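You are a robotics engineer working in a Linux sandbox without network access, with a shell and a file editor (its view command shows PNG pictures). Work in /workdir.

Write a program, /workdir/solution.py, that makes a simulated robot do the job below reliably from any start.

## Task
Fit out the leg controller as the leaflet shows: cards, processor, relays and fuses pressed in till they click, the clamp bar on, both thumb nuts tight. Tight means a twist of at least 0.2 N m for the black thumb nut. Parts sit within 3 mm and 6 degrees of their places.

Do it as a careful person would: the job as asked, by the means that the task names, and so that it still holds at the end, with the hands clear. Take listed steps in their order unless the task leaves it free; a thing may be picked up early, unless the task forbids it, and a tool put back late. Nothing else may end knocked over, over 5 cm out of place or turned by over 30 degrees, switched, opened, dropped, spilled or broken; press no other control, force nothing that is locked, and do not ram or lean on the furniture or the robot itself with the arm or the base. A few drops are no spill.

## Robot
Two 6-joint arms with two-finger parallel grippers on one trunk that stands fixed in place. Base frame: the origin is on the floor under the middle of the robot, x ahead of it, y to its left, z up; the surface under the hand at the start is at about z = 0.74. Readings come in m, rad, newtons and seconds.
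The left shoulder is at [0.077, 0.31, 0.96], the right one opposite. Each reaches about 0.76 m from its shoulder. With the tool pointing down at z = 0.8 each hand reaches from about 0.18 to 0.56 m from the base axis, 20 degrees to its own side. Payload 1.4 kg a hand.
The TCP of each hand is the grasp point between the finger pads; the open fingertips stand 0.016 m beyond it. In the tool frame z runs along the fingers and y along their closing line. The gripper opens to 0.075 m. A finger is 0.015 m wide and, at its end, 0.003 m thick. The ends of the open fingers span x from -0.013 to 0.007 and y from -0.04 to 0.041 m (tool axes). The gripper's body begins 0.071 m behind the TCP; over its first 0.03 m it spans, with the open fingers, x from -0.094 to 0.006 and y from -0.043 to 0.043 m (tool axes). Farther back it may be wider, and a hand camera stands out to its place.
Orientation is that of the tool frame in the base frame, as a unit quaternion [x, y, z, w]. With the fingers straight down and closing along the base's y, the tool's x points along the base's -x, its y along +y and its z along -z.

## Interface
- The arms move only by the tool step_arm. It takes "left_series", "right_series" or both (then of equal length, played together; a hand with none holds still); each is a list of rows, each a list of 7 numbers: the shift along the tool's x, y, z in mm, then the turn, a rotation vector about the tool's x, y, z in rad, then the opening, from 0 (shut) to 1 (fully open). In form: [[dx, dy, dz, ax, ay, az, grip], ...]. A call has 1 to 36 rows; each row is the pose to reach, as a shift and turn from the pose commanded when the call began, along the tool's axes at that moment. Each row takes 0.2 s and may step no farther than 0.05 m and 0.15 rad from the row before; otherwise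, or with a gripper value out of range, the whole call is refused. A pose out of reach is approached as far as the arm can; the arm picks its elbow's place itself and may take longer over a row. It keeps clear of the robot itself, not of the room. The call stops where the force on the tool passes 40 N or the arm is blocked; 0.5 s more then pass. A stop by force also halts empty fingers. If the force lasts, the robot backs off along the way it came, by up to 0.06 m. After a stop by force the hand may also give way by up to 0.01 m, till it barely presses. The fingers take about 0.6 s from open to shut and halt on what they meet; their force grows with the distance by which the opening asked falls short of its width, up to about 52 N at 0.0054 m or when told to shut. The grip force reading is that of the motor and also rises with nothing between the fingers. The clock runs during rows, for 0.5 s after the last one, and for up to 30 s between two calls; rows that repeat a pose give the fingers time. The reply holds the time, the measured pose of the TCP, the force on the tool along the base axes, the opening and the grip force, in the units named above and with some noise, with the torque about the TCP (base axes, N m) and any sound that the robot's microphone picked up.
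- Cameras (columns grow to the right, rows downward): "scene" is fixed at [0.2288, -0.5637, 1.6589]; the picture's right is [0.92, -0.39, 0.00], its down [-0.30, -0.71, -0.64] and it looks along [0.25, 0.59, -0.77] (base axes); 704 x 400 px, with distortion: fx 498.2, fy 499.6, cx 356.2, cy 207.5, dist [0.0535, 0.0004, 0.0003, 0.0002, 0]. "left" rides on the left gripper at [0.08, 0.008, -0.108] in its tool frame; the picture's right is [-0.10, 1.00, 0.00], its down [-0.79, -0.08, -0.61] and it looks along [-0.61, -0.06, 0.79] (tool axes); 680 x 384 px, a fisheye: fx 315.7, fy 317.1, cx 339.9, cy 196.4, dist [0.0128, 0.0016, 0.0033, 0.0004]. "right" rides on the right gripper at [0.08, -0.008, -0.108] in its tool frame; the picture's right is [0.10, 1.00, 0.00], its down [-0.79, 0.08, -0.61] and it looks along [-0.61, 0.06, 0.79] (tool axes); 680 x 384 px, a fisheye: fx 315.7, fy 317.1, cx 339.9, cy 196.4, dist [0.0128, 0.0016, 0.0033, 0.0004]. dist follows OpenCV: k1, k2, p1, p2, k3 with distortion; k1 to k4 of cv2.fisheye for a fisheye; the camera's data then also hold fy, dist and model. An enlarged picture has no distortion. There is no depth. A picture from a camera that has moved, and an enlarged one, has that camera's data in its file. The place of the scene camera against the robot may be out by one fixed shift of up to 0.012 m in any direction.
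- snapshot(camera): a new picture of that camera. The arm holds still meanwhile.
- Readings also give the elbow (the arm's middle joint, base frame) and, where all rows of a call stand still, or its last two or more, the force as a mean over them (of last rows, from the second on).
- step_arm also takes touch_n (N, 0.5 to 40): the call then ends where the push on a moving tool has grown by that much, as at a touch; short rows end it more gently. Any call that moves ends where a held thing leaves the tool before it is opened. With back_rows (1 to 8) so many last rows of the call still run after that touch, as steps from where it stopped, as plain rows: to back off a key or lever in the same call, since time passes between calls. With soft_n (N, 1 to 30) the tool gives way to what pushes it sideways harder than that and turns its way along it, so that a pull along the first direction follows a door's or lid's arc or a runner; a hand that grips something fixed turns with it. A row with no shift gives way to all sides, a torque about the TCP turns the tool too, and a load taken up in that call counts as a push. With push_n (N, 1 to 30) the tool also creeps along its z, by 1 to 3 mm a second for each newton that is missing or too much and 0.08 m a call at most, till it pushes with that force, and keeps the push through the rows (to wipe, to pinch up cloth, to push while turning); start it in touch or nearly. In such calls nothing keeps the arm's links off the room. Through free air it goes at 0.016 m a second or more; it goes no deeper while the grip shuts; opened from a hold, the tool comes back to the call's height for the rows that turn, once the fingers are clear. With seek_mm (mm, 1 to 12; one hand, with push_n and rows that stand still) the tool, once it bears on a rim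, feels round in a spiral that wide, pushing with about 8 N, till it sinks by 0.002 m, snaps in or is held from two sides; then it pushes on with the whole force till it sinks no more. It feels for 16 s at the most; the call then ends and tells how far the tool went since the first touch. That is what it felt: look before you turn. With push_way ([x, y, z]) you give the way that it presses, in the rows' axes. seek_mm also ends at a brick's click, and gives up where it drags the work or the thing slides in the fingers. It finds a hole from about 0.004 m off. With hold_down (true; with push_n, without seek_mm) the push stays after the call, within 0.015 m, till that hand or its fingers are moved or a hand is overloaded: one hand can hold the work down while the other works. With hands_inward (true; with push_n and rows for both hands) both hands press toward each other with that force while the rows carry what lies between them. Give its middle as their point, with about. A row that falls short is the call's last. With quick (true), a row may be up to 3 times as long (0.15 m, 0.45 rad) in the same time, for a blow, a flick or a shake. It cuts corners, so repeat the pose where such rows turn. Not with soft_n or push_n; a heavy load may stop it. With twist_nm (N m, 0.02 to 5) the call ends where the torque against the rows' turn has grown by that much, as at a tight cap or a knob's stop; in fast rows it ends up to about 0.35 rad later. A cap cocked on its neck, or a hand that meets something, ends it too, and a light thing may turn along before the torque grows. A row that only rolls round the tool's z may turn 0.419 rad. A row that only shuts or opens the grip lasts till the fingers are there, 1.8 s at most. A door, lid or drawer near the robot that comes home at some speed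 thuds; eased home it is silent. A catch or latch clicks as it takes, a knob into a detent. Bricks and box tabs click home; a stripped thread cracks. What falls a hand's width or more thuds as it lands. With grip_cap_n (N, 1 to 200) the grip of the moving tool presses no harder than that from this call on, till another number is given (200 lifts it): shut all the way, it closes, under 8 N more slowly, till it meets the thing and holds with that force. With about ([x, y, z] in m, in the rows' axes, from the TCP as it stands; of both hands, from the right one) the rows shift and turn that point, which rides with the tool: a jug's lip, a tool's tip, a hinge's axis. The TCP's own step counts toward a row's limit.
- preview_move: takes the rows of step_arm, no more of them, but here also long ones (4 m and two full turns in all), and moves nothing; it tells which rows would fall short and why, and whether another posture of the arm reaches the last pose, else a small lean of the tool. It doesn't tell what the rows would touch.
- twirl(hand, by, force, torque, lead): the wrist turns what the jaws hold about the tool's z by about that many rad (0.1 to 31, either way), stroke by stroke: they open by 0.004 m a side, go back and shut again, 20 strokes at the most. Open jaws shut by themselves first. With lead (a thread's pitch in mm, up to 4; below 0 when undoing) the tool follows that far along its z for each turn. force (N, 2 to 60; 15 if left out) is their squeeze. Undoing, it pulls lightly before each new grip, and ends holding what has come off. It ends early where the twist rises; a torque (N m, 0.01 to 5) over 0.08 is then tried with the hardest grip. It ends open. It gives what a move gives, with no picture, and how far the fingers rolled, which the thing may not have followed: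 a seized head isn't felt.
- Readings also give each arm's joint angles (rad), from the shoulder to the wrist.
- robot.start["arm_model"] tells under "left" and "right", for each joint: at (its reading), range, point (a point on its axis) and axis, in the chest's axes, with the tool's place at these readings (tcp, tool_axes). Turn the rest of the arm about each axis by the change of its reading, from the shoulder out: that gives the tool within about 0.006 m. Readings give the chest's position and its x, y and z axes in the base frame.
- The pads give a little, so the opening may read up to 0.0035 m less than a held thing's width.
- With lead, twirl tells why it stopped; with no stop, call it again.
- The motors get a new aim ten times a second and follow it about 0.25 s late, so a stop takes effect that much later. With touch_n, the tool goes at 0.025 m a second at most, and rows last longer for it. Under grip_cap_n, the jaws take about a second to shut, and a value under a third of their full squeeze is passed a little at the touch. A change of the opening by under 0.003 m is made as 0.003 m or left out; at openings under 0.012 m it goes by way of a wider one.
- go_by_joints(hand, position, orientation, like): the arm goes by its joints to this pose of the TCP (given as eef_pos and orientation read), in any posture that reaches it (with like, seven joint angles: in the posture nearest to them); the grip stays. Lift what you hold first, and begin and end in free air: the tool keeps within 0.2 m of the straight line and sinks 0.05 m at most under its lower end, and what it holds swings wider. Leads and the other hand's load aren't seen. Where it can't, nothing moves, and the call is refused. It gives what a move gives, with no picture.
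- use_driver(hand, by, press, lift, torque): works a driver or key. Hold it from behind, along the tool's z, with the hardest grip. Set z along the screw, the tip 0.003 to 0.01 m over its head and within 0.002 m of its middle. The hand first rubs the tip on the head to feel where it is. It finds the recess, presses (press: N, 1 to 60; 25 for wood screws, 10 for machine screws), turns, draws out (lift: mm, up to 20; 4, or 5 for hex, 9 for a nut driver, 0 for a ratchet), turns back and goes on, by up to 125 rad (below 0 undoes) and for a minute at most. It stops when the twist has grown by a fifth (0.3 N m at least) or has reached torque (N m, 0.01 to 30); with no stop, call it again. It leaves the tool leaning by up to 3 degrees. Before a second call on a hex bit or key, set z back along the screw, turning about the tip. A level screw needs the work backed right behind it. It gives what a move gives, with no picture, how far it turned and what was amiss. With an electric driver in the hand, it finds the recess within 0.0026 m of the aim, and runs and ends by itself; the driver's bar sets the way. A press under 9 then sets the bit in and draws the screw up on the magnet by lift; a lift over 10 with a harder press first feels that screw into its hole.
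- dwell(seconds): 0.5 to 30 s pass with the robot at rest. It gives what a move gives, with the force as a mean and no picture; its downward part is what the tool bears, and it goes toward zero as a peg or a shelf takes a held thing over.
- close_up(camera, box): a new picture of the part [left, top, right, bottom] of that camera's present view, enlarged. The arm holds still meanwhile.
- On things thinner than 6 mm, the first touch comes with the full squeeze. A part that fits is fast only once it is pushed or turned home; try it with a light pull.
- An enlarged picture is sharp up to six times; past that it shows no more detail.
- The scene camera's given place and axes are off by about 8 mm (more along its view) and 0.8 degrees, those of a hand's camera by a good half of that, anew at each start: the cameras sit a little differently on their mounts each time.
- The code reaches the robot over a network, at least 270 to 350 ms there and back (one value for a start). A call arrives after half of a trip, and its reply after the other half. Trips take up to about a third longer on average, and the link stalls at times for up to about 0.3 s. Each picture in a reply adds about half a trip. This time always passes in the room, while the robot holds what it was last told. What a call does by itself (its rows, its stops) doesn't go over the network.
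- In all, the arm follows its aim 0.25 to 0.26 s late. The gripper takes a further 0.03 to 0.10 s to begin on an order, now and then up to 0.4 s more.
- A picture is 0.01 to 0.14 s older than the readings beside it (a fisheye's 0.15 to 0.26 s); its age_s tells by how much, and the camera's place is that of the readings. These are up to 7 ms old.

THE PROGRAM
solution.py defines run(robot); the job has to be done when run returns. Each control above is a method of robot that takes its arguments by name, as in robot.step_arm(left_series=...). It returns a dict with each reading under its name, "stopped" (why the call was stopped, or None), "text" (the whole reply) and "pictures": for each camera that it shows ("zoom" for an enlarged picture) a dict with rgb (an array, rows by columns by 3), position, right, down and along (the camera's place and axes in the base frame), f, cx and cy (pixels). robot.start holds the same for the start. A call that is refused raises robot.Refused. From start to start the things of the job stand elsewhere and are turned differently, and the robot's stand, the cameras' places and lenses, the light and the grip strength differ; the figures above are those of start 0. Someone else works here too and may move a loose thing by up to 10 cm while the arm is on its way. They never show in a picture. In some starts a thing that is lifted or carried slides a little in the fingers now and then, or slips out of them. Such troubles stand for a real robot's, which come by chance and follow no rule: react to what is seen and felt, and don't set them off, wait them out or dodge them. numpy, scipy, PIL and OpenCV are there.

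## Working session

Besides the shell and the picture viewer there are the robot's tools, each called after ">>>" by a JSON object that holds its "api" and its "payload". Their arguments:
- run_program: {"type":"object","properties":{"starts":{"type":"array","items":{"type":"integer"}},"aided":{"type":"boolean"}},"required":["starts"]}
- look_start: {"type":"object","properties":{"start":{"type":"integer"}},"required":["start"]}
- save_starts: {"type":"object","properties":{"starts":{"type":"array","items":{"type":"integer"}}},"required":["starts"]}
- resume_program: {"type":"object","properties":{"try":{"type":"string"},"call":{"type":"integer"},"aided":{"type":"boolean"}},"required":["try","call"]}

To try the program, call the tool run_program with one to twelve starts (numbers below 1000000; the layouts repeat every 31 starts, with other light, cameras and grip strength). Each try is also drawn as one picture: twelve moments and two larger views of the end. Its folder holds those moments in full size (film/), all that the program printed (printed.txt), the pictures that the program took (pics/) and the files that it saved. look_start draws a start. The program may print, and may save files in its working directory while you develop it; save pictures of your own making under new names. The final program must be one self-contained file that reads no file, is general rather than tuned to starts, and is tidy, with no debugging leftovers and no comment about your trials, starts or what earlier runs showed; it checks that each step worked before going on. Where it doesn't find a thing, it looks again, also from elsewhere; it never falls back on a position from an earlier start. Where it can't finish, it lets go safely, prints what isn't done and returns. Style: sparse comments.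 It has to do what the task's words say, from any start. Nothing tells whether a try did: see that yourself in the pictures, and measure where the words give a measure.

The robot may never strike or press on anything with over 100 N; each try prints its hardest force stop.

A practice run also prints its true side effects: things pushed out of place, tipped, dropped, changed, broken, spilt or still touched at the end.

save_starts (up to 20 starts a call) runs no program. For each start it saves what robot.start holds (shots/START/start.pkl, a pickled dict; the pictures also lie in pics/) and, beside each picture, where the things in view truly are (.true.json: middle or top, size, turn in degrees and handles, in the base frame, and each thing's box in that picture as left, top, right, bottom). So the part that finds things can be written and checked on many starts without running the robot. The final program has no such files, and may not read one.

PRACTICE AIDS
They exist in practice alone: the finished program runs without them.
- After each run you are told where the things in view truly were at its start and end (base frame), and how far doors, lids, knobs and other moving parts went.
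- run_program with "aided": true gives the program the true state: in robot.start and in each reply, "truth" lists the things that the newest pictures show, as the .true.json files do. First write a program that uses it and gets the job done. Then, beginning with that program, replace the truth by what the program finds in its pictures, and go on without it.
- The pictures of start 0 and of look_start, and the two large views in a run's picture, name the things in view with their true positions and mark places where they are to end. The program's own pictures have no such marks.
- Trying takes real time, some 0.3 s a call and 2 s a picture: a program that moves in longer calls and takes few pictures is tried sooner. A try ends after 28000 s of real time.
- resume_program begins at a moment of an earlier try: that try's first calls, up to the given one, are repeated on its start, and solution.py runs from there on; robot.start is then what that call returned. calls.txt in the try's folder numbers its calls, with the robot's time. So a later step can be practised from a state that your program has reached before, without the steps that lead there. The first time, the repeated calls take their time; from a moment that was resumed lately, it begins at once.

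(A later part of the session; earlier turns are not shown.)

```bash
cd /workdir; cat src/65_hands*; cat src/70_job* src/80_run*
```

```text
# ---------------------------------------------------------------- taking, handing on and letting go

WITHDRAWAL = (1, 3, 6, 10, 15, 21, 28, 36, 45, 55)


class Handler(Scout):
    def surroundings(self, part, arm):
        """What may hide or border on a part, as this arm's camera sees it."""
        other = self.other(arm)
        hands = [(gripper_model(round(other.gap * 2) / 2), other.pose)] * (norm(other.pose[:3, 3] - part.centre) < 250)
        return self.world.things([part], part.centre, 90 + part.model.radius) + hands

    def sight(self, part, T, view, error):
        """The part's pose in a view, if it is near T; T itself where too little of it shows."""
        model, others = part.model, self.surroundings(part, view.arm)
        turn, faint = 0.7 if part.arm else [0.25, 0.25, 1.5], None
        for starts, reach in (([T], error), (around(T, view, 7), 8), (around(T, view, 14), 9)):
            fit = best_fit(model, starts, [view], others, reach, held=stiffness(turn, [reach / 2, reach / 2, reach / 3]))
            share, area = overlap(model, fit.T, part.kind.colours[0], view, others)
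            DEBUG and print('    sight', round(fit.quality, 2), round(fit.seen), round(share, 2), round(area), (fit.centre - apply(T, model.centre)).round(1), round(part.kind.turn(fit.T, T) / DEG, 1))
            score, found = fit.quality * (0.5 + 0.5 * share) * (fit.seen > 10), between(T, fit.T, min(fit.seen / 30, 1))
            if score > 0.3:
                return found
            if area < 60 and fit.seen < 60:
                return T
            if faint is None and score > 0.19 and norm(fit.centre - apply(T, model.centre)) < 7:
                faint = found
        if not part.arm:
            self.lose(part, 'is not where it was')
        if faint is None:
            raise Trouble(f'the {part.kind.name} does not show as expected')
        return faint

    def close_in(self, arm, part, T, grasp, way, error):
        """Bring the open fingers round a part that is near the pose T, by sight; gives its pose."""
        kind, radius = part.kind, 75 + part.model.radius
        T = self.sight(part, T, self.look(arm, (T @ grasp.T)[:3, 3], radius), error)
        arm.glide(shifted(T @ grasp.T, 22 * way), 13, 5, within=2.5, tries=1)
        T = self.sight(part, T, self.look(arm, (T @ grasp.T)[:3, 3], radius), 2.5)
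        goal = T @ grasp.T
        arm.glide(goal, 8, 3, within=1.2)
        miss = arm.pose[:3, 3] - goal[:3, 3]
        DEBUG and print('    miss', (miss @ goal[:3, :3]).round(1))
        if norm(miss) > 4.5:
            raise Trouble(f'the fingers did not get round the {kind.name}')
        return T

    def shut_on(self, arm, part, T, grasp):
        """Shut the fingers on a part at the pose T, which they set square and in their middle."""
        arm.grip(0)
        DEBUG and print('    shut', round(arm.gap, 1), grasp.width)
        if arm.gap < 0.4 * grasp.width:
            raise Trouble(f'the fingers missed the {part.kind.name}')
        held, planned = inv(arm.pose) @ T, inv(grasp.T)
        held = turned(held, np.cross(held[:3, :3] @ grasp.T[:3, 1], EY), np.zeros(3))
        held[1, 3] = planned[1, 3]
        part.arm, part.held, part.width, arm.part = arm, held, grasp.width, part

    def track(self, part, view, fresh=False):
        """Follow a part that may have slid between the fingers; gives how well it then fits the view."""
        model, tool, others = part.model, part.arm.pose, self.surroundings(part, part.arm)
        x, y, z = tool[:3, :3].T
        error = 2.5 if fresh else 1.5
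        along = np.outer(y, y)
        across = np.eye(3) - along
        ray = unit(across @ (part.centre - view.T[:3, 3]))
        turning = (0.15 * DEG) ** 2 * across + (3 * error * DEG) ** 2 * along
        sliding = error ** 2 * (across - 0.8 * np.outer(ray, ray)) + 0.4 ** 2 * along
        held = np.linalg.inv(np.block([[turning, 0 * along], [0 * along, sliding]]))

        def fitted(T, reach, held):
            fit = fit_pose(model, T, [view], others, reach, held)
            return self.world.score(part.kind, fit, others), fit

        unmoved, first = fitted(part.pose, 1.2, stiffness(0.3, 0.3))
        score, fit = fitted(part.pose, 2.5, held)
        if score < 0.35:
            starts = [shifted(turned(part.pose, y * a * DEG, tool[:3, 3] + 8 * z), d)
                      for a in (0, -18, 18) for d in (0, -7 * x, 7 * x, -7 * z, 7 * z)]
            moved = max((fitted(start, 5, held) for start in starts), key=lambda found: found[0])
            if moved[0] > max(1.3 * score + 0.06, 0.3):
                score, fit = moved
        better = score > max(unmoved + (0 if fresh else 0.06 + 3 / (first.seen + 1)), 0.15)
        DEBUG and print('    hold', round(unmoved, 2), round(score, 2), round(fit.seen), fmt(inv(part.pose) @ fit.T) if better else '', round(part.arm.gap, 1))
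        if better:
            part.held = part.kind.squared(inv(tool) @ fit.T)
        return max(score, unmoved)

    def check_hold(self, part, fresh=False):
        """See, in free air, whether and how the part sits in the fingers."""
        arm, kind = part.arm, part.kind
        if arm.empty:
            self.lose(part, 'has left the fingers')
        view = self.look(arm, arm.pose[:3, 3], 50 + part.model.radius)
        score = self.track(part, view, fresh)
        as_thick = part.width - 3.6 < arm.gap < part.width + 1
        if kind is not BARS and (score < 0.3 or not as_thick):
            found = self.world.recognise(kind, part.centre, [view], self.surroundings(part, arm), [part.pose])
            held = inv(arm.pose) @ found.T
            if found.score > max(1.3 * score + 0.08, 0.42 if as_thick else 0.25) and \
                    (kind.round or np.abs(held[1, :3]).max() > 0.98):
                DEBUG and print('    rehold', round(found.score, 2), fmt(inv(part.pose) @ found.T))
                part.held, score = kind.squared(held), found.score
        if not as_thick:
            part.width = arm.gap + 1
            if score < 0.25:
                raise Awkward(f'the {kind.name} sits askew in the fingers')

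    def let_go(self, arm, width, distance=40):
        """Open the fingers a little and draw them away."""
        arm.relax()
        self.release(arm)
        arm.grip(width + 2 * RELEASE)
        start = arm.pose
        self.withdraw(arm, way_up(start), distance)

    def withdraw(self, arm, way, distance):
        """Draw the hand straight away, as far as the arm can without coming to its full stretch."""
        steps = np.array([d for d in WITHDRAWAL if d < distance] + [distance])
        q, margin = arm.joints(slid(arm.pose, steps[:, None] * way))
        q = q[(margin > -0.03) & ((q[:, 2] > min(0.55, arm.q[2])) | (steps < 25))]
        arm.play([fk(arm.hand, joints)[0] for joints in q] or [arm.aim])

    def part_hands(self):
        """Draw two hands apart that are close together, by a way that the robot's own guard lets pass."""
        if self.apart(self.arms[0], self.arms[0].pose[None])[0] > 25:
            return
        heights, options = self.heights(), []
        for arm, hand, k in itertools.product(self.arms, self.arms, range(12)):
            way = hand.pose[:3, :3] @ rot(EY * k * math.pi / 6) @ EZ
            poses = slid(arm.pose, np.array(WITHDRAWAL)[:, None] * way)
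            gaps = np.minimum(self.apart(arm, poses), heights.above(self.cloud(arm, poses)).min(1))
            if arm.joints(poses)[1].min() > -0.03 and gaps[-1] > gaps[0] + 5:
                options.append((min(gaps.min(), 3) + 0.03 * min(gaps[-1], 40), arm, poses))
        for _, arm, poses in sorted(options, key=lambda option: -option[0]):
            aims = [arm.command(T) for T in poses]
            if arm.allows(aims):
                DEBUG and print('    parted', arm.hand, round(_, 1), fmt(inv(arm.pose) @ poses[-1]))
                return arm.play(aims + aims[-1:])

    def pick(self, part, arm, grasp):
        goal = part.T @ grasp.T
        way = way_up(goal)
        stand_off = pick_costs(arm, self.heights(part), goal[None], np.array([grasp.width]))[1][0]
        part.tried.append(goal)
        self.park(self.other(arm))
        arm.opening = min(grasp.width + 2 * stand_off, FULL_GAP)
        self.go(arm, shifted(goal, 45 * way))
        part.T = self.close_in(arm, part, part.T, grasp, way, 4)
        self.shut_on(arm, part, part.T, grasp)
        self.withdraw(arm, EZ, 45)
        arm.play([arm.aim] * 2)
        DEBUG and print('    lifted', arm.force)
        self.check_hold(part, fresh=True)

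    def drag(self, part):
        """Slide a part, with the fingertips on its top, to a handier place; gives whether that could be tried."""
        heights, top = self.heights(part), apply(part.T, part.kind.body)
        top -= Heights([(part.model, part.T)]).above(top) * EZ
        for shift in free_shifts(self.arms, heights, part)[:20]:
            arm, T = fingertip_pose(self.arms, heights, top, shift)
            if arm:
                break
        else:
            return False
        DEBUG and print('    drag', arm.hand, top.round(), shift.round(), fmt(T))
        self.park(self.other(arm))
        arm.opening = 0.0
        self.go(arm, shifted(T, 35 * EZ))
        for height, stride in ((12, 9), (2, 5)):
            before = part.centre
            part.T = self.sight(part, part.T, self.look(arm, top, 100), 4)
            T, top = shifted(T, part.centre - before), top + part.centre - before
            arm.glide(shifted(T, height * EZ), stride, 3, within=2)
        ahead = gone = np.zeros(3)
        while norm(shift - gone) > 5 and norm(ahead - gone) < 40 and norm(ahead) < norm(shift) + 40:
            arm.push(shifted(T, ahead), 5, top + ahead)
            gone = (arm.pose[:3, 3] - T[:3, 3]) * [1, 1, 0]
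            ahead = ahead + unit(shift - gone) * min(norm(shift - gone), 15)
            DEBUG and print('      gone', gone.round(1), arm.force)
        arm.relax()
        self.withdraw(arm, EZ, 35)
        part.T, part.tried = shifted(part.T, gone), []
        return True

    def hand_over(self, part, grasp, T):
        giver, taker = part.arm, self.other(part.arm)
        self.park(taker)
        self.go(giver, T @ inv(part.held))
        before, width = part.held, part.width
        self.check_hold(part)
        if norm(apply(inv(before) @ part.held, part.model.centre) - part.model.centre) > 1.5:
            return
        goal = part.pose @ grasp.T
        taker.opening = min(grasp.width + 2 * RELEASE, FULL_GAP)
        self.go(taker, backed(goal, 55))
        try:
            T = self.close_in(taker, part, part.pose, grasp, -goal[:3, 2], 6)
            self.shut_on(taker, part, T, grasp)
        except Trouble:
            self.failed[part.kind].append((taker.hand, grasp.T))
            taker.grip(grasp.width + 2 * RELEASE)
            self.withdraw(taker, -taker.pose[:3, 2], 55)
            raise
        giver.part = None
        giver.grip(width + 2 * RELEASE)
        self.withdraw(giver, -giver.pose[:3, 2], 55)
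        self.park(giver)
        taker.play([taker.aim])
        self.check_hold(part, fresh=True)

    def set_down(self, part):
        """Lay a held part on a clear spot of the table, on a side that it stays on if that can be."""
        arm, kind, heights = part.arm, part.kind, self.heights()
        wire = kind.model.wire(4.0)
        spots = np.array(list(itertools.product(range(360, 620, 20), range(-440, 441, 20), [TABLE + 1])), float)
        lying, shaky = [], []
        for way in kind.tumbled(np.eye(4)) + [pose(DOWN) @ part.held]:
            pts = apply(way, wire)
            foot = pts[pts[:, 2] < pts[:, 2].min() + 1.2]
            T = shifted(way, -apply(way, kind.body) * [1, 1, 0] - pts[:, 2].min() * EZ)
            lying += [pose(rot(EZ * k * math.pi / 6)) @ T for k in range(12)]
            shaky += [np.ptp(foot[:, :2], axis=0).min() < 0.25 * np.ptp(pts[:, 2])] * 12
        for room, lift in itertools.product((60, 30, 10), (0, 5, 10)):
            ring = np.array([(r * math.cos(a), r * math.sin(a), 0) for a in np.arange(24) * math.pi / 12
                             for r in np.linspace(0, kind.model.radius + room, 8)])
            clear = spots[heights.above(spots[:, None] + ring, 8).min(1) > 0]
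            clear = clear[np.argsort(np.linalg.norm(clear - [440, SIDE[arm.hand] * 120, TABLE], axis=1))[:60:3]]
            if len(clear):
                poses = np.array([shifted(T, spot + lift * EZ) for spot in clear for T in lying]) @ inv(part.held)
                cost = pick_costs(arm, heights, poses, np.full(len(poses), part.width))[0] + 4 * np.tile(shaky, len(clear))
                if np.isfinite(cost.min()):
                    goal = poses[cost.argmin()]
                    self.park(self.other(arm))
                    self.go(arm, shifted(goal, 45 * EZ))
                    arm.glide(shifted(goal, -EZ), 12, 4, within=1.5)
                    self.let_go(arm, part.width)
                    return
        raise Trouble(f'there is no place to lay the {kind.name}')
# ---------------------------------------------------------------- the job

class Fitter(Handler):
    def free_seats(self, kind):
        taken = [p.seat[:3, 3] for p in self.world.parts if p.seat is not None]
        return [seat for seat in kind.seats if all(norm(seat[:3, 3] - t) > 1 for t in taken)]

    def route(self, part, seats):
        return Route(self.arms, self.heights(part), part.kind, [self.world.chassis @ seat for seat in seats],
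                     self.failed[part.kind])

    def choose(self, kind):
        """The loose part of that kind that is to be fitted next, looked at closely."""
        world = self.world
        for _ in range(2):
            if not world.loose(kind):
                self.survey()
        if not world.loose(kind):
            raise Trouble(f'no {kind.name} was found')
        part = min(world.loose(kind), key=lambda p: (not world.over_chassis(p.centre), len(p.tried), -p.centre[2]))
        self.inspect(part)
        return part

    def fetch(self, part, seats):
        for drags_left in (2, 1, 0):
            heights = self.heights(part)
            part.T = heights.settled(part.model, part.T)
            cost, arm, grasp = self.route(part, seats).start(part, heights, part.tried)
            DEBUG and print('  plan', part.kind.name, round(cost, 1), arm and (arm.hand, fmt(grasp.T), float(grasp.width), fmt(part.T @ grasp.T)))
            if (arm and len(part.tried) < 3) or not (drags_left and self.drag(part)):
                break
            self.inspect(part)
        if arm is None:
            part.tried.append(np.eye(4))
            raise Trouble(f'the {part.kind.name} cannot be gripped')
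        self.pick(part, arm, grasp)

    def bring(self, part, seats):
        """Hand the part on till it is held so that it can go onto a seat; gives that seat."""
        kind = part.kind
        route = self.route(part, seats)
        for _ in range(8):
            T = inv(part.held)
            lever = norm((T[:3, 3] + 8 * T[:3, 2])[:2] * (1 - T[:2, 1] ** 2))
< truncated lines 284-289 >
... not None:
                self.hand_over(part, grasp, place)
            elif np.isfinite(cost):
                i, k = np.unravel_index(direct.argmin(), direct.shape)
                part.held = part.held @ inv(kind.symmetries[k])
                return seats[i]
            else:
                break
        raise Awkward(f'the {kind.name} is held awkwardly')

    def tool_at(self, part, seat, offset):
        return self.world.chassis @ seat @ pose(None, offset) @ inv(part.held)

    def to_seat(self, part, seat):
        """The part's pose in its seat's frame."""
        return part.kind.nearest(inv(self.world.chassis @ seat) @ part.pose, np.eye(4))

    def stands_in(self, part, seat):
        T = self.to_seat(part, seat)
        return norm(T[:2, 3]) < 3.5 and -4 < T[2, 3] < part.kind.travel - 1.5 and angle(T[:3, :3], np.eye(3)) < 10 * DEG

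    def watch(self, part, seat, track=True):
        """Look how the held part stands to its seat; gives its offset."""
        if part.arm.empty:
            self.lose(part, 'has left the fingers')
        view = self.look(part.arm, apply(self.world.chassis @ seat, [0, 0, 10]), 80 + part.model.radius)
        if track:
            self.track(part, view)
        DEBUG and print('    offset', fmt(self.to_seat(part, seat)))
        return self.to_seat(part, seat)[:3, 3]

    def hover(self, part, seat):
        self.park(self.other(part.arm))
        self.go(part.arm, self.tool_at(part, seat, [0, 0, part.kind.travel + 25]))
        self.watch(part, seat)

    def land(self, part, seat, aside):
        """Lower the part into its seat's mouth, or lightly onto the rim."""
        arm, top = part.arm, part.kind.travel
        arm.glide(self.tool_at(part, seat, [*aside, top + 10]), 9, 4, within=2.5, tries=1)
        self.watch(part, seat)
        arm.glide(self.tool_at(part, seat, [*aside, top + 2]), 4.5, 2, within=1.2)
        arm.glide(self.tool_at(part, seat, [*aside, top - 2]), 2.2, 2, tries=0)
        self.world.estimate.touch()
        DEBUG and print('    landed', fmt(self.to_seat(part, seat)), aside)

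    def bear(self, part, seat, offset, force):
        part.arm.push(self.tool_at(part, seat, offset), force, (self.world.chassis @ seat)[:3, 3])

    def lift_off(self, part, seat):
        """Raise the part from its seat; False if the seat holds on to it."""
        part.arm.relax()
        x, y, _ = self.to_seat(part, seat)[:3, 3]
        return part.arm.glide(self.tool_at(part, seat, [x, y, part.kind.travel + 14]), 6, 3, tries=0)

    def enter(self, part, seat, aside, drifts):
        """Bear on the part, and feel round if need be; gives whether it has sunk into its slots.

        If it stays on the rim, how far it has drifted from where it seemed to land is added to `drifts`.
        """
        arm, kind, heights, landed = part.arm, part.kind, [], self.to_seat(part, seat)[:2, 3]
        for feeling in (False, True):
            self.bear(part, seat, [*aside, kind.travel - 2], 8)
            if feeling:
                arm.feel(10, 3 if kind is PROCESSORS else 4)
            else:
                arm.relax()
            *off, height = self.watch(part, seat, track=False)
            if 'snap' in arm.heard or (norm(off) < 5 and -4 < height < kind.mouth):
                return True
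            if norm(off) > 6:
                return False
            heights.append(height)
            drifts.append(off - landed)
        self.rests_at(part, min(heights) - kind.travel + 0.3)
        return False

    def rests_at(self, part, excess):
        """A part on the rim that seems too high is farther from the camera than it looked."""
        way = unit((part.arm.pose @ part.arm.mount)[:3, 3] - part.centre)
        shift = np.clip(excess * way[2] / (way[2] ** 2 + 0.15), -3, 3)
        DEBUG and print('    rests', round(excess, 1), round(shift, 1))
        part.held = inv(part.arm.pose) @ shifted(part.pose, -shift * way)

    def press(self, arm, T, at):
        """Push harder and harder till a click is heard; gives whether it was."""
        for force in (13, 16, 19, 22, 25):
            if 'snap' in arm.heard or not arm.thrust(T, force, at):
                break
            DEBUG and print('    press', force, fmt(inv(T) @ arm.pose))
        arm.relax()
        return 'snap' in arm.heard

    def plug_in(self, part, seat):
        """Set the part into its slots and press it; gives whether it has clicked."""
        arm, aside, drifts = part.arm, np.zeros(2), [np.zeros(2)]
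        arm.heard = ''
        for attempt in range(5):
            self.land(part, seat, aside)
            if self.enter(part, seat, aside, drifts):
                if self.press(arm, self.tool_at(part, seat, [0, 0, 1]), (self.world.chassis @ seat)[:3, 3]):
                    return True
                if self.watch(part, seat)[2] < part.kind.mouth - 0.7 and self.stands_in(part, seat):
                    return False
            if not self.lift_off(part, seat):
                return False
            aside = self.random.uniform(-1, 1, 2) * [1.0, 1.8] * min(attempt / 3, 1)
            aside -= np.clip(np.mean(drifts, 0), -2, 2)
        self.failed[part.kind].append((arm.hand, inv(part.held)))
        raise Trouble(f'the {part.kind.name} does not find its slots')

    def push_home(self, part, seat):
        """Press a part that stands in its slots with the shut fingertips; gives whether it has clicked."""
        rise = max(self.to_seat(part, seat)[2, 3], 0)
        crown = apply(self.world.chassis @ seat, part.kind.crown)
        arm, T = fingertip_pose(self.arms, self.heights(part), crown)
        if arm is None:
            raise Trouble(f'the {part.kind.name} cannot be pressed from above')
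        self.park(self.other(arm))
        arm.opening, arm.heard = 0.0, ''
        self.go(arm, shifted(T, (rise + 30) * EZ))
        for height, stride in ((12, 9), (2, 5)):
            self.look(arm, crown, 100)
            arm.glide(shifted(T, (rise + height) * EZ), stride, 3, within=2)
        self.world.estimate.touch()
        arm.push(shifted(T, rise * EZ), 8, crown)
        clicked = self.press(arm, shifted(T, EZ), crown)
        self.withdraw(arm, EZ, 35)
        return clicked

    def lay_bar(self, part, seat):
        """Put the bar down over both studs."""
        arm = part.arm
        for aside in (0, 0, 2.5, -2.5, 5, -5):
            self.land(part, seat, [aside, 0])
            arm.feel(8, 3)
            height = self.watch(part, seat)[2]
            if 3 < height < part.kind.travel - 4:
                self.bear(part, seat, [0, 0, 0], 6)
                height = self.watch(part, seat)[2]
                arm.relax()
            ends = apply(self.to_seat(part, seat), [(x, 0, 0) for x, _ in POSTS])
            if height < 3.5 and ends[:, 2].max() < 9:
                return
            self.withdraw(arm, EZ, part.kind.travel + 22 - min(ends[:, 2]))
        self.failed[BARS].append((arm.hand, inv(part.held)))
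        raise Trouble('the clamp bar does not go over the studs')

    def start_nut(self, part, seat):
        """Slip a nut over the end of its stud."""
        arm, aside = part.arm, np.zeros(2)
        for _ in range(4):
            self.land(part, seat, aside)
            self.bear(part, seat, [*aside, part.kind.travel - 2], 5)
            arm.feel(8, 3)
            *off, height = self.watch(part, seat, track=False)
            if (norm(off) < 3.5 and 0 < height < part.kind.travel - 2.5) or not self.lift_off(part, seat):
                return
            aside = self.random.uniform(-1.2, 1.2, 2)
        self.failed[NUTS].append((arm.hand, inv(part.held)))
        raise Trouble('the thumb nut does not go onto its stud')

    def nut_height(self, part, seat, arm):
        """Look how high a nut stands on its stud."""
        self.world.estimate.touch()
        view = self.look(arm, part.centre, 100)
        rise = self.to_seat(part, seat)[2, 3]
        part.T = self.sight(part, self.world.chassis @ seat @ pose(None, rise * EZ), view, 3)
        if not self.stands_in(part, seat):
            raise Trouble('the thumb nut is not on its stud')
        DEBUG and print('    nut', fmt(self.to_seat(part, seat)))
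        return self.to_seat(part, seat)[2, 3]

    def wrench(self, arm, aims):
        """Turn step by step with the full grip, till the twist has come up to the mark twice; gives the twists."""
        arm.grip(0)
        twists = []
        for T in aims:
            if arm.send([T] * 3):
                break
            twists.append(arm.twist)
            if sum(twist > NUT_TWIST for twist in twists) == 2:
                break
        DEBUG and print('    twists', np.round(twists, 2).tolist())
        return np.array(twists)

    def tighten(self, part, seat):
        """Run a nut down with a grip that slips at the end, then pull it tight; gives whether it is."""
        arm, stroke = nut_strokes(self.arms, self.heights(part), self.world.chassis @ seat)
        stroke, rise = inv(self.world.chassis @ seat) @ stroke, self.to_seat(part, seat)[2, 3]
        drop = PITCH * (len(stroke) - 1) * STROKE_STEP / (2 * math.pi)
        DEBUG and print('    tighten', arm.hand, len(stroke), fmt(stroke[0]))

        def poses(lift=0):
            return self.world.chassis @ seat @ pose(None, (max(rise - 1, 0) + lift) * EZ) @ stroke

        self.park(self.other(arm))
        arm.opening = NUT_WIDTH + 18
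        self.go(arm, poses(40)[0])
        rise = first_rise = self.nut_height(part, seat, arm)
        arm.glide(poses(15)[0], 9, 4, within=2.5, tries=1)
        down = tight = slipped = False
        for k in range(int((first_rise + 4) / drop) + 4):
            if k % 3 == 0 or slipped:
                rise = self.nut_height(part, seat, arm)
            if not arm.glide(poses()[0], 8, 3, within=1.5):
                raise Trouble('the fingers did not get round the thumb nut')
            aims = [arm.command(T) for T in poses()]
            if down or k * drop > first_rise + 2:
                twists = self.wrench(arm, aims[1:] + aims[-1:] * 2)
                down = twists[-2:].sum() > 2 * FREE_TWIST
                tight = (twists > NUT_TWIST).sum() == 2 and twists[1:].min() > FREE_TWIST
            else:
                arm.grip(0, cap=25)
                down = bool(arm.send(aims + aims[-1:] * 2)) or arm.twist > FREE_TWIST
                DEBUG and print('    stroke', k, round(rise, 1), round(arm.gap, 1), arm.twist, down)
            slipped = arm.gap < NUT_WIDTH - 4
            down |= slipped
            arm.relax()
            if slipped:
                self.withdraw(arm, EZ, 20)
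            arm.grip(NUT_WIDTH + 18)
            if tight:
                break
            rise -= drop * (not down)
            turn = int(np.argmin([angle(T[:3, :3], arm.aim[:3, :3]) for T in aims]))
            back = [arm.command(T) for T in poses(20 * slipped)[turn::-1]]
            arm.play(back + back[-1:])
        self.withdraw(arm, EZ, 30)
        return tight and self.nut_height(part, seat, arm) < 2.8

    def finish(self, part, seats):
        """Bring home a part that has been left standing in one of the seats; gives whether it is home now."""
        kind = part.kind
        for seat in seats:
            DEBUG and norm(self.to_seat(part, seat)[:3, 3]) < 30 and print('  stands', fmt(self.to_seat(part, seat)))
            if self.stands_in(part, seat):
                if kind is BARS:
                    home = np.abs(apply(self.to_seat(part, seat), [(x, 0, 0) for x, _ in POSTS])[:, 2]).max() < 4
                elif kind is NUTS:
                    home = self.tighten(part, seat)
                else:
                    home = self.push_home(part, seat)
                    if not home:
                        self.inspect(part)
                        home = norm(self.to_seat(part, seat)[:3, 3]) < 1.5
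                part.seat = seat if home else None
        return part.seat is not None

    def fit(self, kind):
        """Put one part of that kind in its place."""
        seats = self.free_seats(kind)
        part = next((arm.part for arm in self.arms if arm.part), None) or self.choose(kind)
        if not part.arm:
            if self.finish(part, seats):
                return
            self.fetch(part, seats)
        seat = self.bring(part, seats)
        self.hover(part, seat)
        clicked = {BARS: self.lay_bar, NUTS: self.start_nut}.get(kind, self.plug_in)(part, seat)
        if clicked:
            part.seat = seat
        self.let_go(part.arm, part.width)
        if not clicked:
            self.inspect(part)
            if not self.finish(part, seats):
                raise Trouble(f'the {kind.name} is not home')

    def regain(self, trouble, start_over):
        """Bring the hands into free air and find out how things stand."""
        for arm in self.arms:
            arm.relax()
            if not arm.part and arm.opening < arm.gap - 1:
                arm.grip(arm.gap + 2 * RELEASE)
        self.part_hands()
        for arm in self.arms:
            if self.heights().above(self.cloud(arm, arm.pose[None]), 14).min() < 12:
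                self.withdraw(arm, EZ if arm.part else way_up(arm.pose), 40)
                arm.play([arm.aim] * 2)
        if isinstance(trouble, Lost):
            self.search_near(trouble.point, 110)
        for part in [arm.part for arm in self.arms if arm.part]:
            if start_over or isinstance(trouble, Awkward):
                self.failed[part.kind].append((part.arm.hand, inv(part.held)))
                self.set_down(part)
            else:
                self.check_hold(part)

    def clear_away(self):
        """Lay down whatever is still held, and draw both hands back."""
        for arm in self.arms:
            if arm.part:
                self.set_down(arm.part)
        for arm in self.arms:
            self.park(arm)

    def persist(self, action, *args):
        """Do a step, and try again after whatever goes wrong; gives whether it is done."""
        for attempt in range(18):
            try:
                if self.trouble:
                    self.regain(self.trouble, attempt % 5 == 4)
                    self.trouble = None
                action(*args)
                return True
            except Exception as error:
                DEBUG and print('TROUBLE', type(error).__name__, error, '' if isinstance(error, Trouble) else traceback.format_exc()[-700:])
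                self.trouble = error
        print('Giving up:', self.trouble)
        return False
def run(robot):
    fitter = Fitter(robot)
    left = [kind for kind in KINDS for _ in kind.seats]
    if fitter.persist(fitter.ready) and fitter.persist(fitter.survey):
        while left and fitter.persist(fitter.fit, left[0]):
            left.pop(0)
    fitter.persist(fitter.clear_away)
    print('Not done: ' + ', '.join(kind.name for kind in left) if left else 'The leg controller is fitted out.')
```

```bash
cd /workdir; cat src/30_vision*; cat src/45_space*
```

```text
# ---------------------------------------------------------------- pictures and pose fitting

def step(x, a, b):
    return np.clip((x - a) / (b - a), 0, 1)


def colour_table():
    """How well each of 32^3 white-balanced colours suits each material."""
    g = np.arange(32, dtype=np.float32) * 8 + 4
    rgb = np.stack(np.meshgrid(g, g, g, indexing='ij'), -1).reshape(1, -1, 3)
    h, s, v = cv2.cvtColor(rgb, cv2.COLOR_RGB2HSV)[0].T

    def hue(lo, hi, fade=8):
        return step(np.abs((h - (lo + hi) / 2 + 180) % 360 - 180), (hi - lo) / 2 + fade, (hi - lo) / 2)

    lit = step(v, 14, 30)
    dull = np.maximum(step(s, 0.5, 0.35), step(v, 45, 25))
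    fits = dict(
        purple=hue(247, 305) * step(s, 0.18, 0.3) * lit,
        red=hue(340, 367, 6) * step(s, 0.35, 0.5) * lit,
        orange=hue(15, 30, 5) * step(s + 0.2 * step(h, 28, 21), 0.58, 0.72) * lit,
        yellow=hue(42, 60, 5) * step(s, 0.55, 0.7) * step(v, 40, 70),
        green=hue(105, 142) * step(s, 0.4, 0.55) * step(v, 25, 45),
        blue=hue(210, 234) * step(s, 0.38, 0.52) * lit,
        gold=hue(28, 60) * step(s, 0.3, 0.5) * lit,
        metal=step(s, 0.6, 0.4),
        black=step(v, 115, 75) * dull,
        white=step(s, 0.35, 0.2) * step(v, 50, 100),
        cream=step(s, 0.4, 0.25) * step(v, 50, 100),
        pcb=hue(115, 170, 12) * step(s, 0.15, 0.35),
        mat=hue(95, 180, 20) * step(s, 0.05, 0.12) * step(s, 0.55, 0.4),
        grey=np.maximum(hue(185, 250, 20), step(s, 0.15, 0.05)) * step(s, 0.5, 0.36) * step(v, 30, 60),
        slot=step(v, 170, 100),
        brass=hue(25, 110, 15) * step(s, 0.3, 0.5),
        finger=step(v, 130, 90) * dull,
        dark=step(v, 120, 80) * dull)
    return np.array([fits[m] for m in MATERIALS] + [np.ones_like(v)], np.float32)


COLOURS = colour_table()
GLOSSY = np.isin(MATERIALS + [''], ['purple', 'red', 'orange', 'yellow', 'green', 'blue'])
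DISTINCT = GLOSSY | np.isin(MATERIALS + [''], ['black', 'pcb', 'mat', 'finger'])


def colour_index(rgb):
    q = np.clip(rgb, 0, 255).astype(np.int32) >> 3
    return q[..., 0] << 10 | q[..., 1] << 5 | q[..., 2]


class View:
    """An undistorted picture with its camera's pose T; `screens` are things that ride with it."""

    def __init__(self, picture, T, gain=(1, 1, 1), screens=()):
        self.rgb = picture['rgb']
        self.balance(gain)
        self.f, self.c = picture['f'], np.array([picture['cx'], picture['cy']])
        self.size = np.array(picture['rgb'].shape[1::-1])
        self.T, self.screens = T, list(screens)
        self.distance = max(T[2, 3] - TABLE, 130)

    def balance(self, gain):
        self.gain, self.levels, self.backdrops = np.float32(gain), [self.rgb], {}

    def level(self, k):
        while len(self.levels) <= k:
            self.levels.append(cv2.pyrDown(self.levels[-1]))
        return self.levels[k]

    def project(self, pts):
        v = (pts - self.T[:3, 3]) @ self.T[:3, :3]
        depth = np.maximum(v[..., 2], 1.0)
        return v[..., :2] / depth[..., None] * self.f + self.c, depth

    def rays(self, uv):
        xy = (uv - self.c) / self.f
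        return xy @ self.T[:3, :2].T + self.T[:3, 2]

    def inside(self, uv, margin=0):
        return ((uv >= margin) & (uv <= self.size - 1 - margin)).all(-1)

    def sample(self, uv, k=0):
        m = (uv / 2 ** k).astype(np.float32)
        return cv2.remap(self.level(k), m[..., 0], m[..., 1], cv2.INTER_LINEAR,
                         borderMode=cv2.BORDER_REPLICATE) * self.gain

    def backdrop(self, material, uv):
        """What a part has to stand out from: the brightness round a dark one, the board's green round a green one."""
        if material not in self.backdrops:
            small, scale = self.level(3), self.f / 8 / self.distance
            if material == 'dark':
                disc = cv2.getStructuringElement(cv2.MORPH_ELLIPSE, ((int(32 * scale) | 1) + 2,) * 2)
                around_it = cv2.morphologyEx(small.max(2), cv2.MORPH_CLOSE, disc, borderValue=255)
            else:
                board = COLOURS[MAT['pcb']][colour_index(small * self.gain)]
                share, total = [cv2.GaussianBlur(m, (0, 0), 25 * scale) for m in (board, board * np.ptp(small, axis=2))]
                around_it = total / (share + 1e-3) * step(share, 0.12, 0.25)
            self.backdrops[material] = np.float32(around_it)
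        m = np.float32(uv / 8)
        return cv2.remap(self.backdrops[material], m[..., 0], m[..., 1], cv2.INTER_LINEAR,
                         borderMode=cv2.BORDER_REPLICATE) + 1

    def mask(self, material, uv, k=0):
        """How well the picture suits a material at these places."""
        rgb = self.sample(uv, k)
        fits = COLOURS[MAT[material]][colour_index(rgb)]
        if material == 'dark':
            return fits * step((rgb / self.gain).max(-1) / self.backdrop(material, uv), 0.78, 0.6)
        if material == 'green':
            return fits * step(np.ptp(rgb / self.gain, axis=-1) / self.backdrop(material, uv), 1.1, 1.45)
        return fits

    def level_for(self, point, size):
        return int(np.clip(math.log2(max(size * self.f / norm(point - self.T[:3, 3]), 1)), 0, 3))

    def cast(self, things, uv):
        near = [(m, self.T @ T) for m, T in self.screens]
        return cast_all(list(things) + near, self.T[:3, 3], self.rays(uv))

    def glancing(self, model, T, uv, depth, solid):
        return model.glancing(apply(inv(T), self.T[:3, 3]), self.rays(uv) @ T[:3, :3], depth, solid)


class Outline:
    """Points on the visible edges of a posed model, with the material on either side."""

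    def __init__(self, view, model, T, others=(), count=300, side=1.2):
        self.view = view
        facing = model.normals @ ((view.T[:3, 3] - T[:3, 3]) @ T[:3, :3]) > model.cores
        e = model.edges
        fa, fb = facing[e[:, 2]], facing[e[:, 3]]
        uv, depth = view.project(apply(T, model.verts))
        a, b = uv[e[:, 0]], uv[e[:, 1]]
        length = np.linalg.norm(b - a, axis=1)
        shown = ((fa != fb) | (fa & fb & model.sharp)) & (length > 0.5) & (model.weight[model.owner] > 0)
        shown &= (np.minimum(depth[e[:, 0]], depth[e[:, 1]]) > 15)
        shown &= (np.maximum(a, b) > 0).all(1) & (np.minimum(a, b) < view.size).all(1)
        ends = np.cumsum(np.where(shown, np.minimum(length, view.size.max()), 0))
        at = np.arange(0.5, ends[-1], max(3.0, ends[-1] / (2 * count)))
        k = np.searchsorted(ends, at)
        t = 0.04 + 0.92 * (ends[k] - at) / np.minimum(length[k], view.size.max())
        pts = model.verts[e[k, 0]] * t[:, None] + model.verts[e[k, 1]] * (1 - t[:, None])
        p, z = view.project(apply(T, pts))
        keep = view.inside(p, 4)
        k, t, pts, p, z = k[keep], t[keep], pts[keep], p[keep], z[keep]
        own = model.owner[k]
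        normal = ((b - a) / (length[:, None] + 1e-9))[k, ::-1] * [1, -1]
        middle = view.project(apply(T, (model.low + model.high) / 2))[0]
        normal *= np.where(((p - middle[own]) * normal).sum(1) < 0, -1, 1)[:, None]
        rim = model.soft[own] * view.f / z
        p = p + normal * rim[:, None]
        n = len(p)
        beside = np.vstack([p - side * normal, p + (side + 0.45 * rim[:, None]) * normal])
        d, material, thing, solid = view.cast([(model, T)] + list(others), beside)
        slack = 0.5 + 2 * model.soft[own] + 4 * side * z / view.f
        crease = (fa & fb)[k]
        keep = (thing[:n] == 0) & (solid[:n] == own) & (d[n:] > z - slack)
        keep &= ~crease | ((thing[n:] == 0) & (solid[n:] == own))
        same = material[:n] == material[n:]
        keep &= ~(same & ~crease & (d[n:] < z + slack))
        self.edge, self.t, self.pts, self.normal, self.rim = k[keep], t[keep], pts[keep], normal[keep], rim[keep]
        self.inner, self.outer = material[:n][keep], material[n:][keep]
        sheen = 0.6 * view.glancing(model, T, beside, d, np.where((thing == 0) & GLOSSY[material], solid, -1))
        self.sheen = sheen.reshape(2, n, 1)[:, keep]
        self.weight = (model.weight[own] * np.where(same, 0.35, 1.0))[keep]

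    def place(self, T):
        uv, depth = self.view.project(apply(T, self.pts))
        return uv + self.normal * self.rim[:, None], depth

    def search(self, T, k, reach):
        """Find the strongest fitting edges across each point, at pyramid level k."""
        uv = self.place(T)[0]
        s = np.arange(-reach - 3, reach + 4) * 2.0 ** k
        line = uv[:, None] + self.normal[:, None] * s[None, :, None]
        across = self.normal[:, None, ::-1] * [1, -1] * 2.0 ** k
        c = sum(self.view.sample(line + across * a, k) for a in (-1.2, 0, 1.2)) / 3
        index = colour_index(c)
        inner = COLOURS[self.inner[:, None], index]
        outer = np.where(((self.outer == NOTHING) & DISTINCT[self.inner])[:, None], 1 - 0.9 * inner,
                         COLOURS[self.outer[:, None], index])
        inner, outer = np.maximum([inner, outer], self.sheen)
        d = c[:, 2:] - c[:, :-2]
        grey = d.mean(2, keepdims=True)
        g = np.sqrt(grey[..., 0] ** 2 + 2 * ((d - grey) ** 2).mean(2))
        dark = (self.outer == MAT['slot']) * 1.0 - (self.inner == MAT['slot'])
        mid, before, after = g[:, 2:-2], g[:, 1:-3], g[:, 3:-1]
        contrast = mid / (4 + 0.06 * c[:, 3:-3].mean(2))
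        score = contrast ** 2 / (1 + contrast ** 2) * (mid >= before) * (mid > after)
        score *= dark[:, None] * grey[:, 2:-2, 0] <= 0
        score *= 0.03 + 0.97 * np.maximum(inner[:, 1:-5], inner[:, :-6] * 0.7)
        score *= 0.25 + 0.75 * np.maximum(outer[:, 5:-1], outer[:, 6:] * 0.7)
        shift = s[3:-3] + 2.0 ** k * 0.5 * (after - before) / np.maximum(2 * mid - before - after, 1e-6)
        top = np.argsort(-score * (1 + 0.02 * np.log1p(contrast)), axis=1)[:, :3]
        rows = np.arange(len(uv))[:, None]
        self.score = score[rows, top]
        self.found = (uv * self.normal).sum(1)[:, None] + np.where(self.score > 0, shift[rows, top], 0)

    def match(self, T, sigma):
        """Each point's distance (px) to its likeliest edge, and how well that edge supports it."""
        uv, depth = self.place(T)
        r = self.found - (uv * self.normal).sum(1)[:, None]
        support = self.score * np.exp(-0.5 * (r / sigma) ** 2)
        best = support.argmax(1)
        rows = np.arange(len(r))
        return r[rows, best], support[rows, best], uv, depth

    def gradient(self, uv, depth):
        """Pixels along each normal per mm that the point moves."""
        view = self.view
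        g = np.c_[self.normal, -((uv - view.c) / view.f * self.normal).sum(1)]
        return g @ view.T[:3, :3].T * (view.f / depth)[:, None]


class Fit:
    """A fitted pose; `info` is the information on a turn about `centre` and a shift."""

    def __init__(self, T, centre, views, quality=0.0, seen=0.0, info=np.zeros((6, 6))):
        self.T, self.centre, self.views, self.quality, self.seen, self.info = T, centre, views, quality, seen, info


def stiffness(turn, shift):
    return np.diag(1 / np.r_[np.broadcast_to(turn, 3) * DEG, np.broadcast_to(shift, 3)] ** 2)


def fit_pose(model, T, views, others=(), error=3.0, held=stiffness(15, 15), count=250, finest=0, play=0.001):
    """Align a model with the edges in the views, from a pose that is off by up to `error` mm.

    The information matrix `held` draws it to that first pose. Each view may itself be off by about `play` mm.
    """
    start, views = T, [copy.copy(v) for v in views]
    scales = [v.f / v.project(apply(T, model.centre))[1] for v in views]
    strayed = np.zeros(2 * len(views))
    prior = np.eye(6 + len(strayed)) / play ** 2
    prior[:6, :6] = held
    while True:
        last = error * max(scales) <= 4.5 * 2 ** finest
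        outlines = []
        for i, (view, s) in enumerate(zip(views, scales)):
            k = int(np.clip(round(math.log2(max(error * s, 1) / 5)), finest, 4))
            o = Outline(view, model, T, others, count if last else count * 2 // 3, 1.2 * 2 ** (0.7 * k))
            if len(o.pts) >= 4:
                reach = int(np.clip(error * s / 2 ** k + 1, 3, 16))
                o.search(T, k, reach)
                outlines.append((o, k, reach, np.r_[:6, 6 + 2 * i, 7 + 2 * i]))
        if not outlines:
            return Fit(T, apply(T, model.centre), views)
        for width in (0.6, 0.45, 0.3, 0.2, 0.2):
            centre = apply(T, model.centre)
            H, g = np.zeros(prior.shape), np.zeros(len(prior))
            for o, k, reach, i in outlines:
                r, support, uv, depth = o.match(T, max(0.8, width * reach) * 2 ** k)
                push = o.gradient(uv, depth)
                J = np.c_[np.cross(apply(T, o.pts) - centre, push), push, -push @ o.view.T[:3, :2]]
                w = support * o.weight * min(1.0, 60 / len(r)) / (0.5 * 2 ** k) ** 2
                H[np.ix_(i, i)] += J.T @ (J * w[:, None])
                g[i] += J.T @ (r * w)
            away = np.r_[rotvec(start[:3, :3] @ T[:3, :3].T), apply(start, model.centre) - centre, -strayed]
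            d = np.linalg.solve(H + prior, g + prior @ away)
            T = shifted(turned(T, d[:3], centre), d[3:6])
            strayed += d[6:]
            for view, shift in zip(views, d[6:].reshape(-1, 2)):
                view.T = shifted(view.T, view.T[:3, :2] @ shift)
        if last:
            break
        error *= 0.5
    good = sum((o.match(T, 1.2 * 2 ** k)[1] * o.weight).sum() for o, k, _, _ in outlines)
    seen = sum(o.weight.sum() for o, _, _, _ in outlines)
    info = H[:6, :6] - H[:6, 6:] @ np.linalg.solve((H + prior)[6:, 6:], H[6:, :6])
    return Fit(T, apply(T, model.centre), views, good / seen, seen, info)


def best_fit(model, starts, views, others=(), error=3.0, count=250, **options):
    """Try each starting pose coarsely, then finish the most promising ones."""
    rough = [fit_pose(model, T, views, others, error, count=count // 2, finest=1, **options) for T in starts]
    rough.sort(key=lambda fit: -fit.quality)
    kept = []
    for fit in rough:
        if len(kept) < 3 and fit.quality > 0.75 * rough[0].quality and all(
                norm(fit.centre - k.centre) > 1 or angle(fit.T[:3, :3], k.T[:3, :3]) > 2 * DEG for k in kept):
            kept.append(fit)
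    fine = [fit_pose(model, fit.T, fit.views, others, 1 + error / 8, count=count, **options)
            for fit in kept or rough[:1]]
    return max(fine, key=lambda fit: fit.quality)


def around(T, view, step):
    """The pose T and its neighbours a step to each side, as the view has them."""
    steps = [np.zeros(3)] + [s * step * view.T[:3, k] for k in range(3) for s in (-1, 1)]
    return [shifted(T, d) for d in steps]
# ---------------------------------------------------------------- room to move

def hand_points():
    """Points on the fingers' ends and on the rest of the hand; the last column is the finger (-1, 1) or 0."""
    zs, swept, thick = np.array(FINGER[::-1]).T
    ends, rest = [], []
    for z in (16, 13, 10, 6, 2, -3, -9, -15, -22, -30, -38, -46, -56):
        edge, out = np.interp(z, zs, swept), np.interp(z, zs, thick)
        across = np.linspace(edge, FINGER_EDGE, int((FINGER_EDGE - edge) / (4 if z > 0 else 8 if z > -25 else 14)) + 2)
        (ends if z > -25 else rest).extend((x, s * y, z, s) for x in across for y in (0, out) for s in (-1, 1))
    rest += [(x, y, z, 0) for x in np.linspace(-94, 6, 8) for y in np.linspace(-48, 48, 8) for z in (-66, -80)
             if z == -66 or x in (-94, 6) or abs(y) == 48]
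    rest += [(-44 + 32 * math.cos(a), 32 * math.sin(a), z, 0) for a in np.arange(8) * math.pi / 4
             for z in range(-95, -215, -22)]
    rest += [(x, y, z, 0) for x in (64, 80, 98) for y in (-22, 0, 22) for z in (-92, -112, -132)]
    rest += [(x, y, -130, 0) for x in (0, 16, 32, 48) for y in (-14, 14)]
    return np.array(ends), np.array(rest)


FINGER_POINTS, BODY_POINTS = hand_points()
HAND_POINTS = np.vstack([FINGER_POINTS[::3], BODY_POINTS])
TIP_POINTS = FINGER_POINTS[FINGER_POINTS[:, 2] == TIP_Z]


def hand_at(poses, gaps, points):
    sideways = np.reshape(gaps, (-1, 1, 1)) / 2 * points[None, :, 3:] * poses[:, None, :3, 1]
    return spread(poses, points[:, :3]) + sideways


def swept_edge(z):
    return np.minimum(0.92 * z - 20.2, 1.85 * z + 13.5)


def hand_distance(pts, gap, spare=0.0):
    """How far points in the tool's frame are from the fingers, which may open by `spare` a side, and from the rest."""
    x, y, z = pts[..., 0], np.abs(pts[..., 1]), pts[..., 2]
    most = functools.partial(functools.reduce, np.maximum)
    out = y - gap / 2
    thick = np.minimum(np.maximum(5.55 - 0.183 * z, 3.5 - 0.41 * z), 22.8)
    finger = most([z - TIP_Z, x - FINGER_EDGE, 0.73 * (swept_edge(z) - x), pad_relief(z) - out,
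                   0.95 * (out - thick - spare), -56 - z])
    palm = most([np.abs(x + 44) - 50, y - np.maximum(48, gap / 2 + 23), np.abs(z + 67) - 13])
    wrist = most([np.hypot(x + 44, y) - 32, np.abs(z + 150) - 70])
    camera = most([np.abs(x - 80) - 18, y - 22, np.abs(z + 113) - 21])
    stalk = most([np.abs(x - 21) - 41, y - 14, np.abs(z + 130) - 16])
    return finger, functools.reduce(np.minimum, [palm, wrist, camera, stalk])


def hands_apart(A, gap_a, B, gaps_b, spare=4.0):
    """The play between a hand at A and each of the hands at B; their bodies count as larger than they are."""
    gaps_b = np.broadcast_to(gaps_b, len(B))
    play = np.full(len(B), -1.0)
    i = np.arange(len(B))
    to_a = np.float32(inv(A) @ B)
    for points, margin in ((BODY_POINTS[::5], 7), (FINGER_POINTS, 0), (BODY_POINTS, 7)):
        found = np.full(len(i), np.inf)
        for poses, gap, other in ((to_a[i], gaps_b[i], gap_a), (np.linalg.inv(to_a[i]), gap_a, gaps_b[i, None])):
            outer = np.abs(points[:, 1]) > 0
            wide = np.float32(points + np.outer(outer * points[:, 3] * spare, [0, 1, 0, 0]))
            finger, body = hand_distance(hand_at(poses, np.float32(gap), wide), np.float32(other), spare)
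            found = np.minimum(found, np.minimum(finger - margin / 2, body - 7).min(1, initial=np.inf))
        play[i] = np.where(play[i] < 0, found, np.minimum(play[i], found))
        i = i[found > 0]
    return play


def arm_links(hand, q):
    joints = fk(hand, q)[1]
    return np.vstack([np.linspace(joints[2], joints[3], 6), np.linspace(joints[3], joints[4], 3)])


class Heights:
    """For every spot of the table, the top of whatever lies within each of several distances."""
    CORNER, SIZE = np.array([150, -780]), np.array([750, 1560])
    RADII = np.array([0, 1, 2, 3, 5, 8, 14])

    def __init__(self, things):
        top = np.full(self.SIZE, TABLE, np.float32)
        for model, T in things:
            wire = apply(T, model.wire(1.0))
            (x0, y0), (x1, y1) = np.floor(wire[:, :2].min(0)), np.ceil(wire[:, :2].max(0))
            spots = np.stack(np.meshgrid(np.arange(x0, x1), np.arange(y0, y1), [TABLE]), -1).reshape(-1, 3)
            eye = np.array([(x0 + x1) / 2, (y0 + y1) / 2, TABLE + 20000])
            depth = model.cast(apply(inv(T), eye), (spots - eye) @ T[:3, :3] / 20000)[0]
            spots[:, 2] = np.maximum(eye[2] - depth, TABLE)
            pts = np.vstack([wire, spots])
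            np.maximum.at(top.reshape(-1), self.cells(pts), np.float32(pts[:, 2]))
        self.tops = [top.reshape(-1)]
        for r in range(1, self.RADII[-1] + 1):
            top = cv2.dilate(top, cv2.getStructuringElement(cv2.MORPH_CROSS if r % 2 else cv2.MORPH_RECT, (3, 3)))
            if r in self.RADII:
                self.tops.append(top.reshape(-1))

    def cells(self, pts):
        ij = np.clip((pts[..., :2] - self.CORNER + 0.5).astype(np.int32), 0, self.SIZE - 1)
        return ij[..., 0] * self.SIZE[1] + ij[..., 1]

    def above(self, pts, within=0):
        """How high each point is over all that lies within that distance of it."""
        return pts[..., 2] - self.tops[int(np.searchsorted(self.RADII, within))][self.cells(pts)]

    def sideways(self, pts):
        """For each set of points, how far it could shift sideways without touching; -1 if it touches already."""
        cells, z = self.cells(pts), pts[..., 2]
        free = sum((top[cells] < z).all(-1) for top in self.tops[:5])
        return np.r_[-1, self.RADII][free]

    def room(self, poses, gaps):
        """The sideways play of the fingers at each tool pose; -1 where they would touch."""
        gaps = np.broadcast_to(gaps, len(poses))
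        play = np.full(len(poses), -1)
        i = np.flatnonzero(self.above(hand_at(poses, gaps, TIP_POINTS)).min(1) > 0.4)
        play[i] = self.sideways(hand_at(poses[i], gaps[i], FINGER_POINTS))
        return play

    def crowding(self, poses, gaps):
        """What it costs that the rest of the hand comes near things at each tool pose; inf where it is too near."""
        pts = hand_at(poses, gaps, BODY_POINTS)
        near, far = BODY_POINTS[:, 2] > -60, BODY_POINTS[:, 2] < -85
        free = np.minimum((self.above(pts, 8) + 5 * near - 6 * far).min(1), self.above(pts[:, far], 14).min(1) - 4)
        return np.where(free > 8, 2.5 * np.maximum(1 - (free - 8) / 22, 0) ** 2, np.inf)

    def settled(self, model, T):
        """The pose T raised or lowered till the model rests on what is under it."""
        wire = model.wire(2.0)
        pts = apply(T, wire)
        afloat = self.above(pts).min()
        beside = [self.above(pts[wire[:, 2] >= 0] + d) for d in 3 * np.array([EX, -EX, EY, -EY])]
        sunk = -min(np.max(beside, axis=0).min(), pts[:, 2].min() - TABLE)
        return shifted(T, EZ * (sunk if 0 < sunk < 6 else -afloat if 0 < afloat < 8 else 0))

    def in_sight(self, eyes, target):
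        steps = np.linspace(14, 110, 17)[:, None]
        return (self.above(target + unit(eyes - target)[:, None] * steps) > 0).all(1)


def vantage(arm, heights, target, distance, seen_from=(), raised=17 * DEG):
    """Joint readings from which the hand's camera sees the target well, and not as the earlier views did."""
    grid = np.array([(0.0, 0.0)] + [(t * DEG, a * 22.5 * DEG) for t in (14, 27, 40, 52) for a in range(16)])
    tilt, azimuth = grid.T
    back = np.c_[np.sin(tilt) * np.cos(azimuth), np.sin(tilt) * np.sin(azimuth), np.cos(tilt)]
    aside = frame([0, -math.sin(raised), math.cos(raised)], EY).T
    rolls = np.array([rot(EZ * a * 15 * DEG) @ aside for a in range(24)])
    R = (np.array([frame(-b, np.array([0.31, 0.95, 0])) for b in back])[:, None] @ rolls).reshape(-1, 3, 3)
    back, tilt = np.repeat(back, 24, axis=0), np.repeat(tilt, 24)
    for far in distance * np.array([1, 1.3, 1.7, 2.2]):
        eyes = target + far * back
        poses = poses_of(R, eyes) @ inv(arm.mount)
        q, margin = arm.joints(poses)
        i = np.flatnonzero((margin > 0.08) & (poses[:, 0, 3] > 230) & (poses[:, 2, 2] < -0.3))
        i = i[heights.above(hand_at(poses[i], FULL_GAP, HAND_POINTS), 14).min(1) > 25]
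        if len(i):
            cost = 0.25 * np.abs(q[i] - arm.q).sum(1) + 2 * tilt[i] ** 2 + 0.2 * np.abs(q[i, 4:]).sum(1)
            cost += 3 * ~heights.in_sight(eyes[i], target) + 3 * np.maximum(0.25 - margin[i], 0)
            for eye in seen_from:
                cost += 6 * np.maximum(0.65 - np.arccos(np.clip(back[i] @ unit(eye - target), -1, 1)), 0)
            return q[i[cost.argmin()]], cost.min() + 4 * (far / distance - 1)
    return None, np.inf
```

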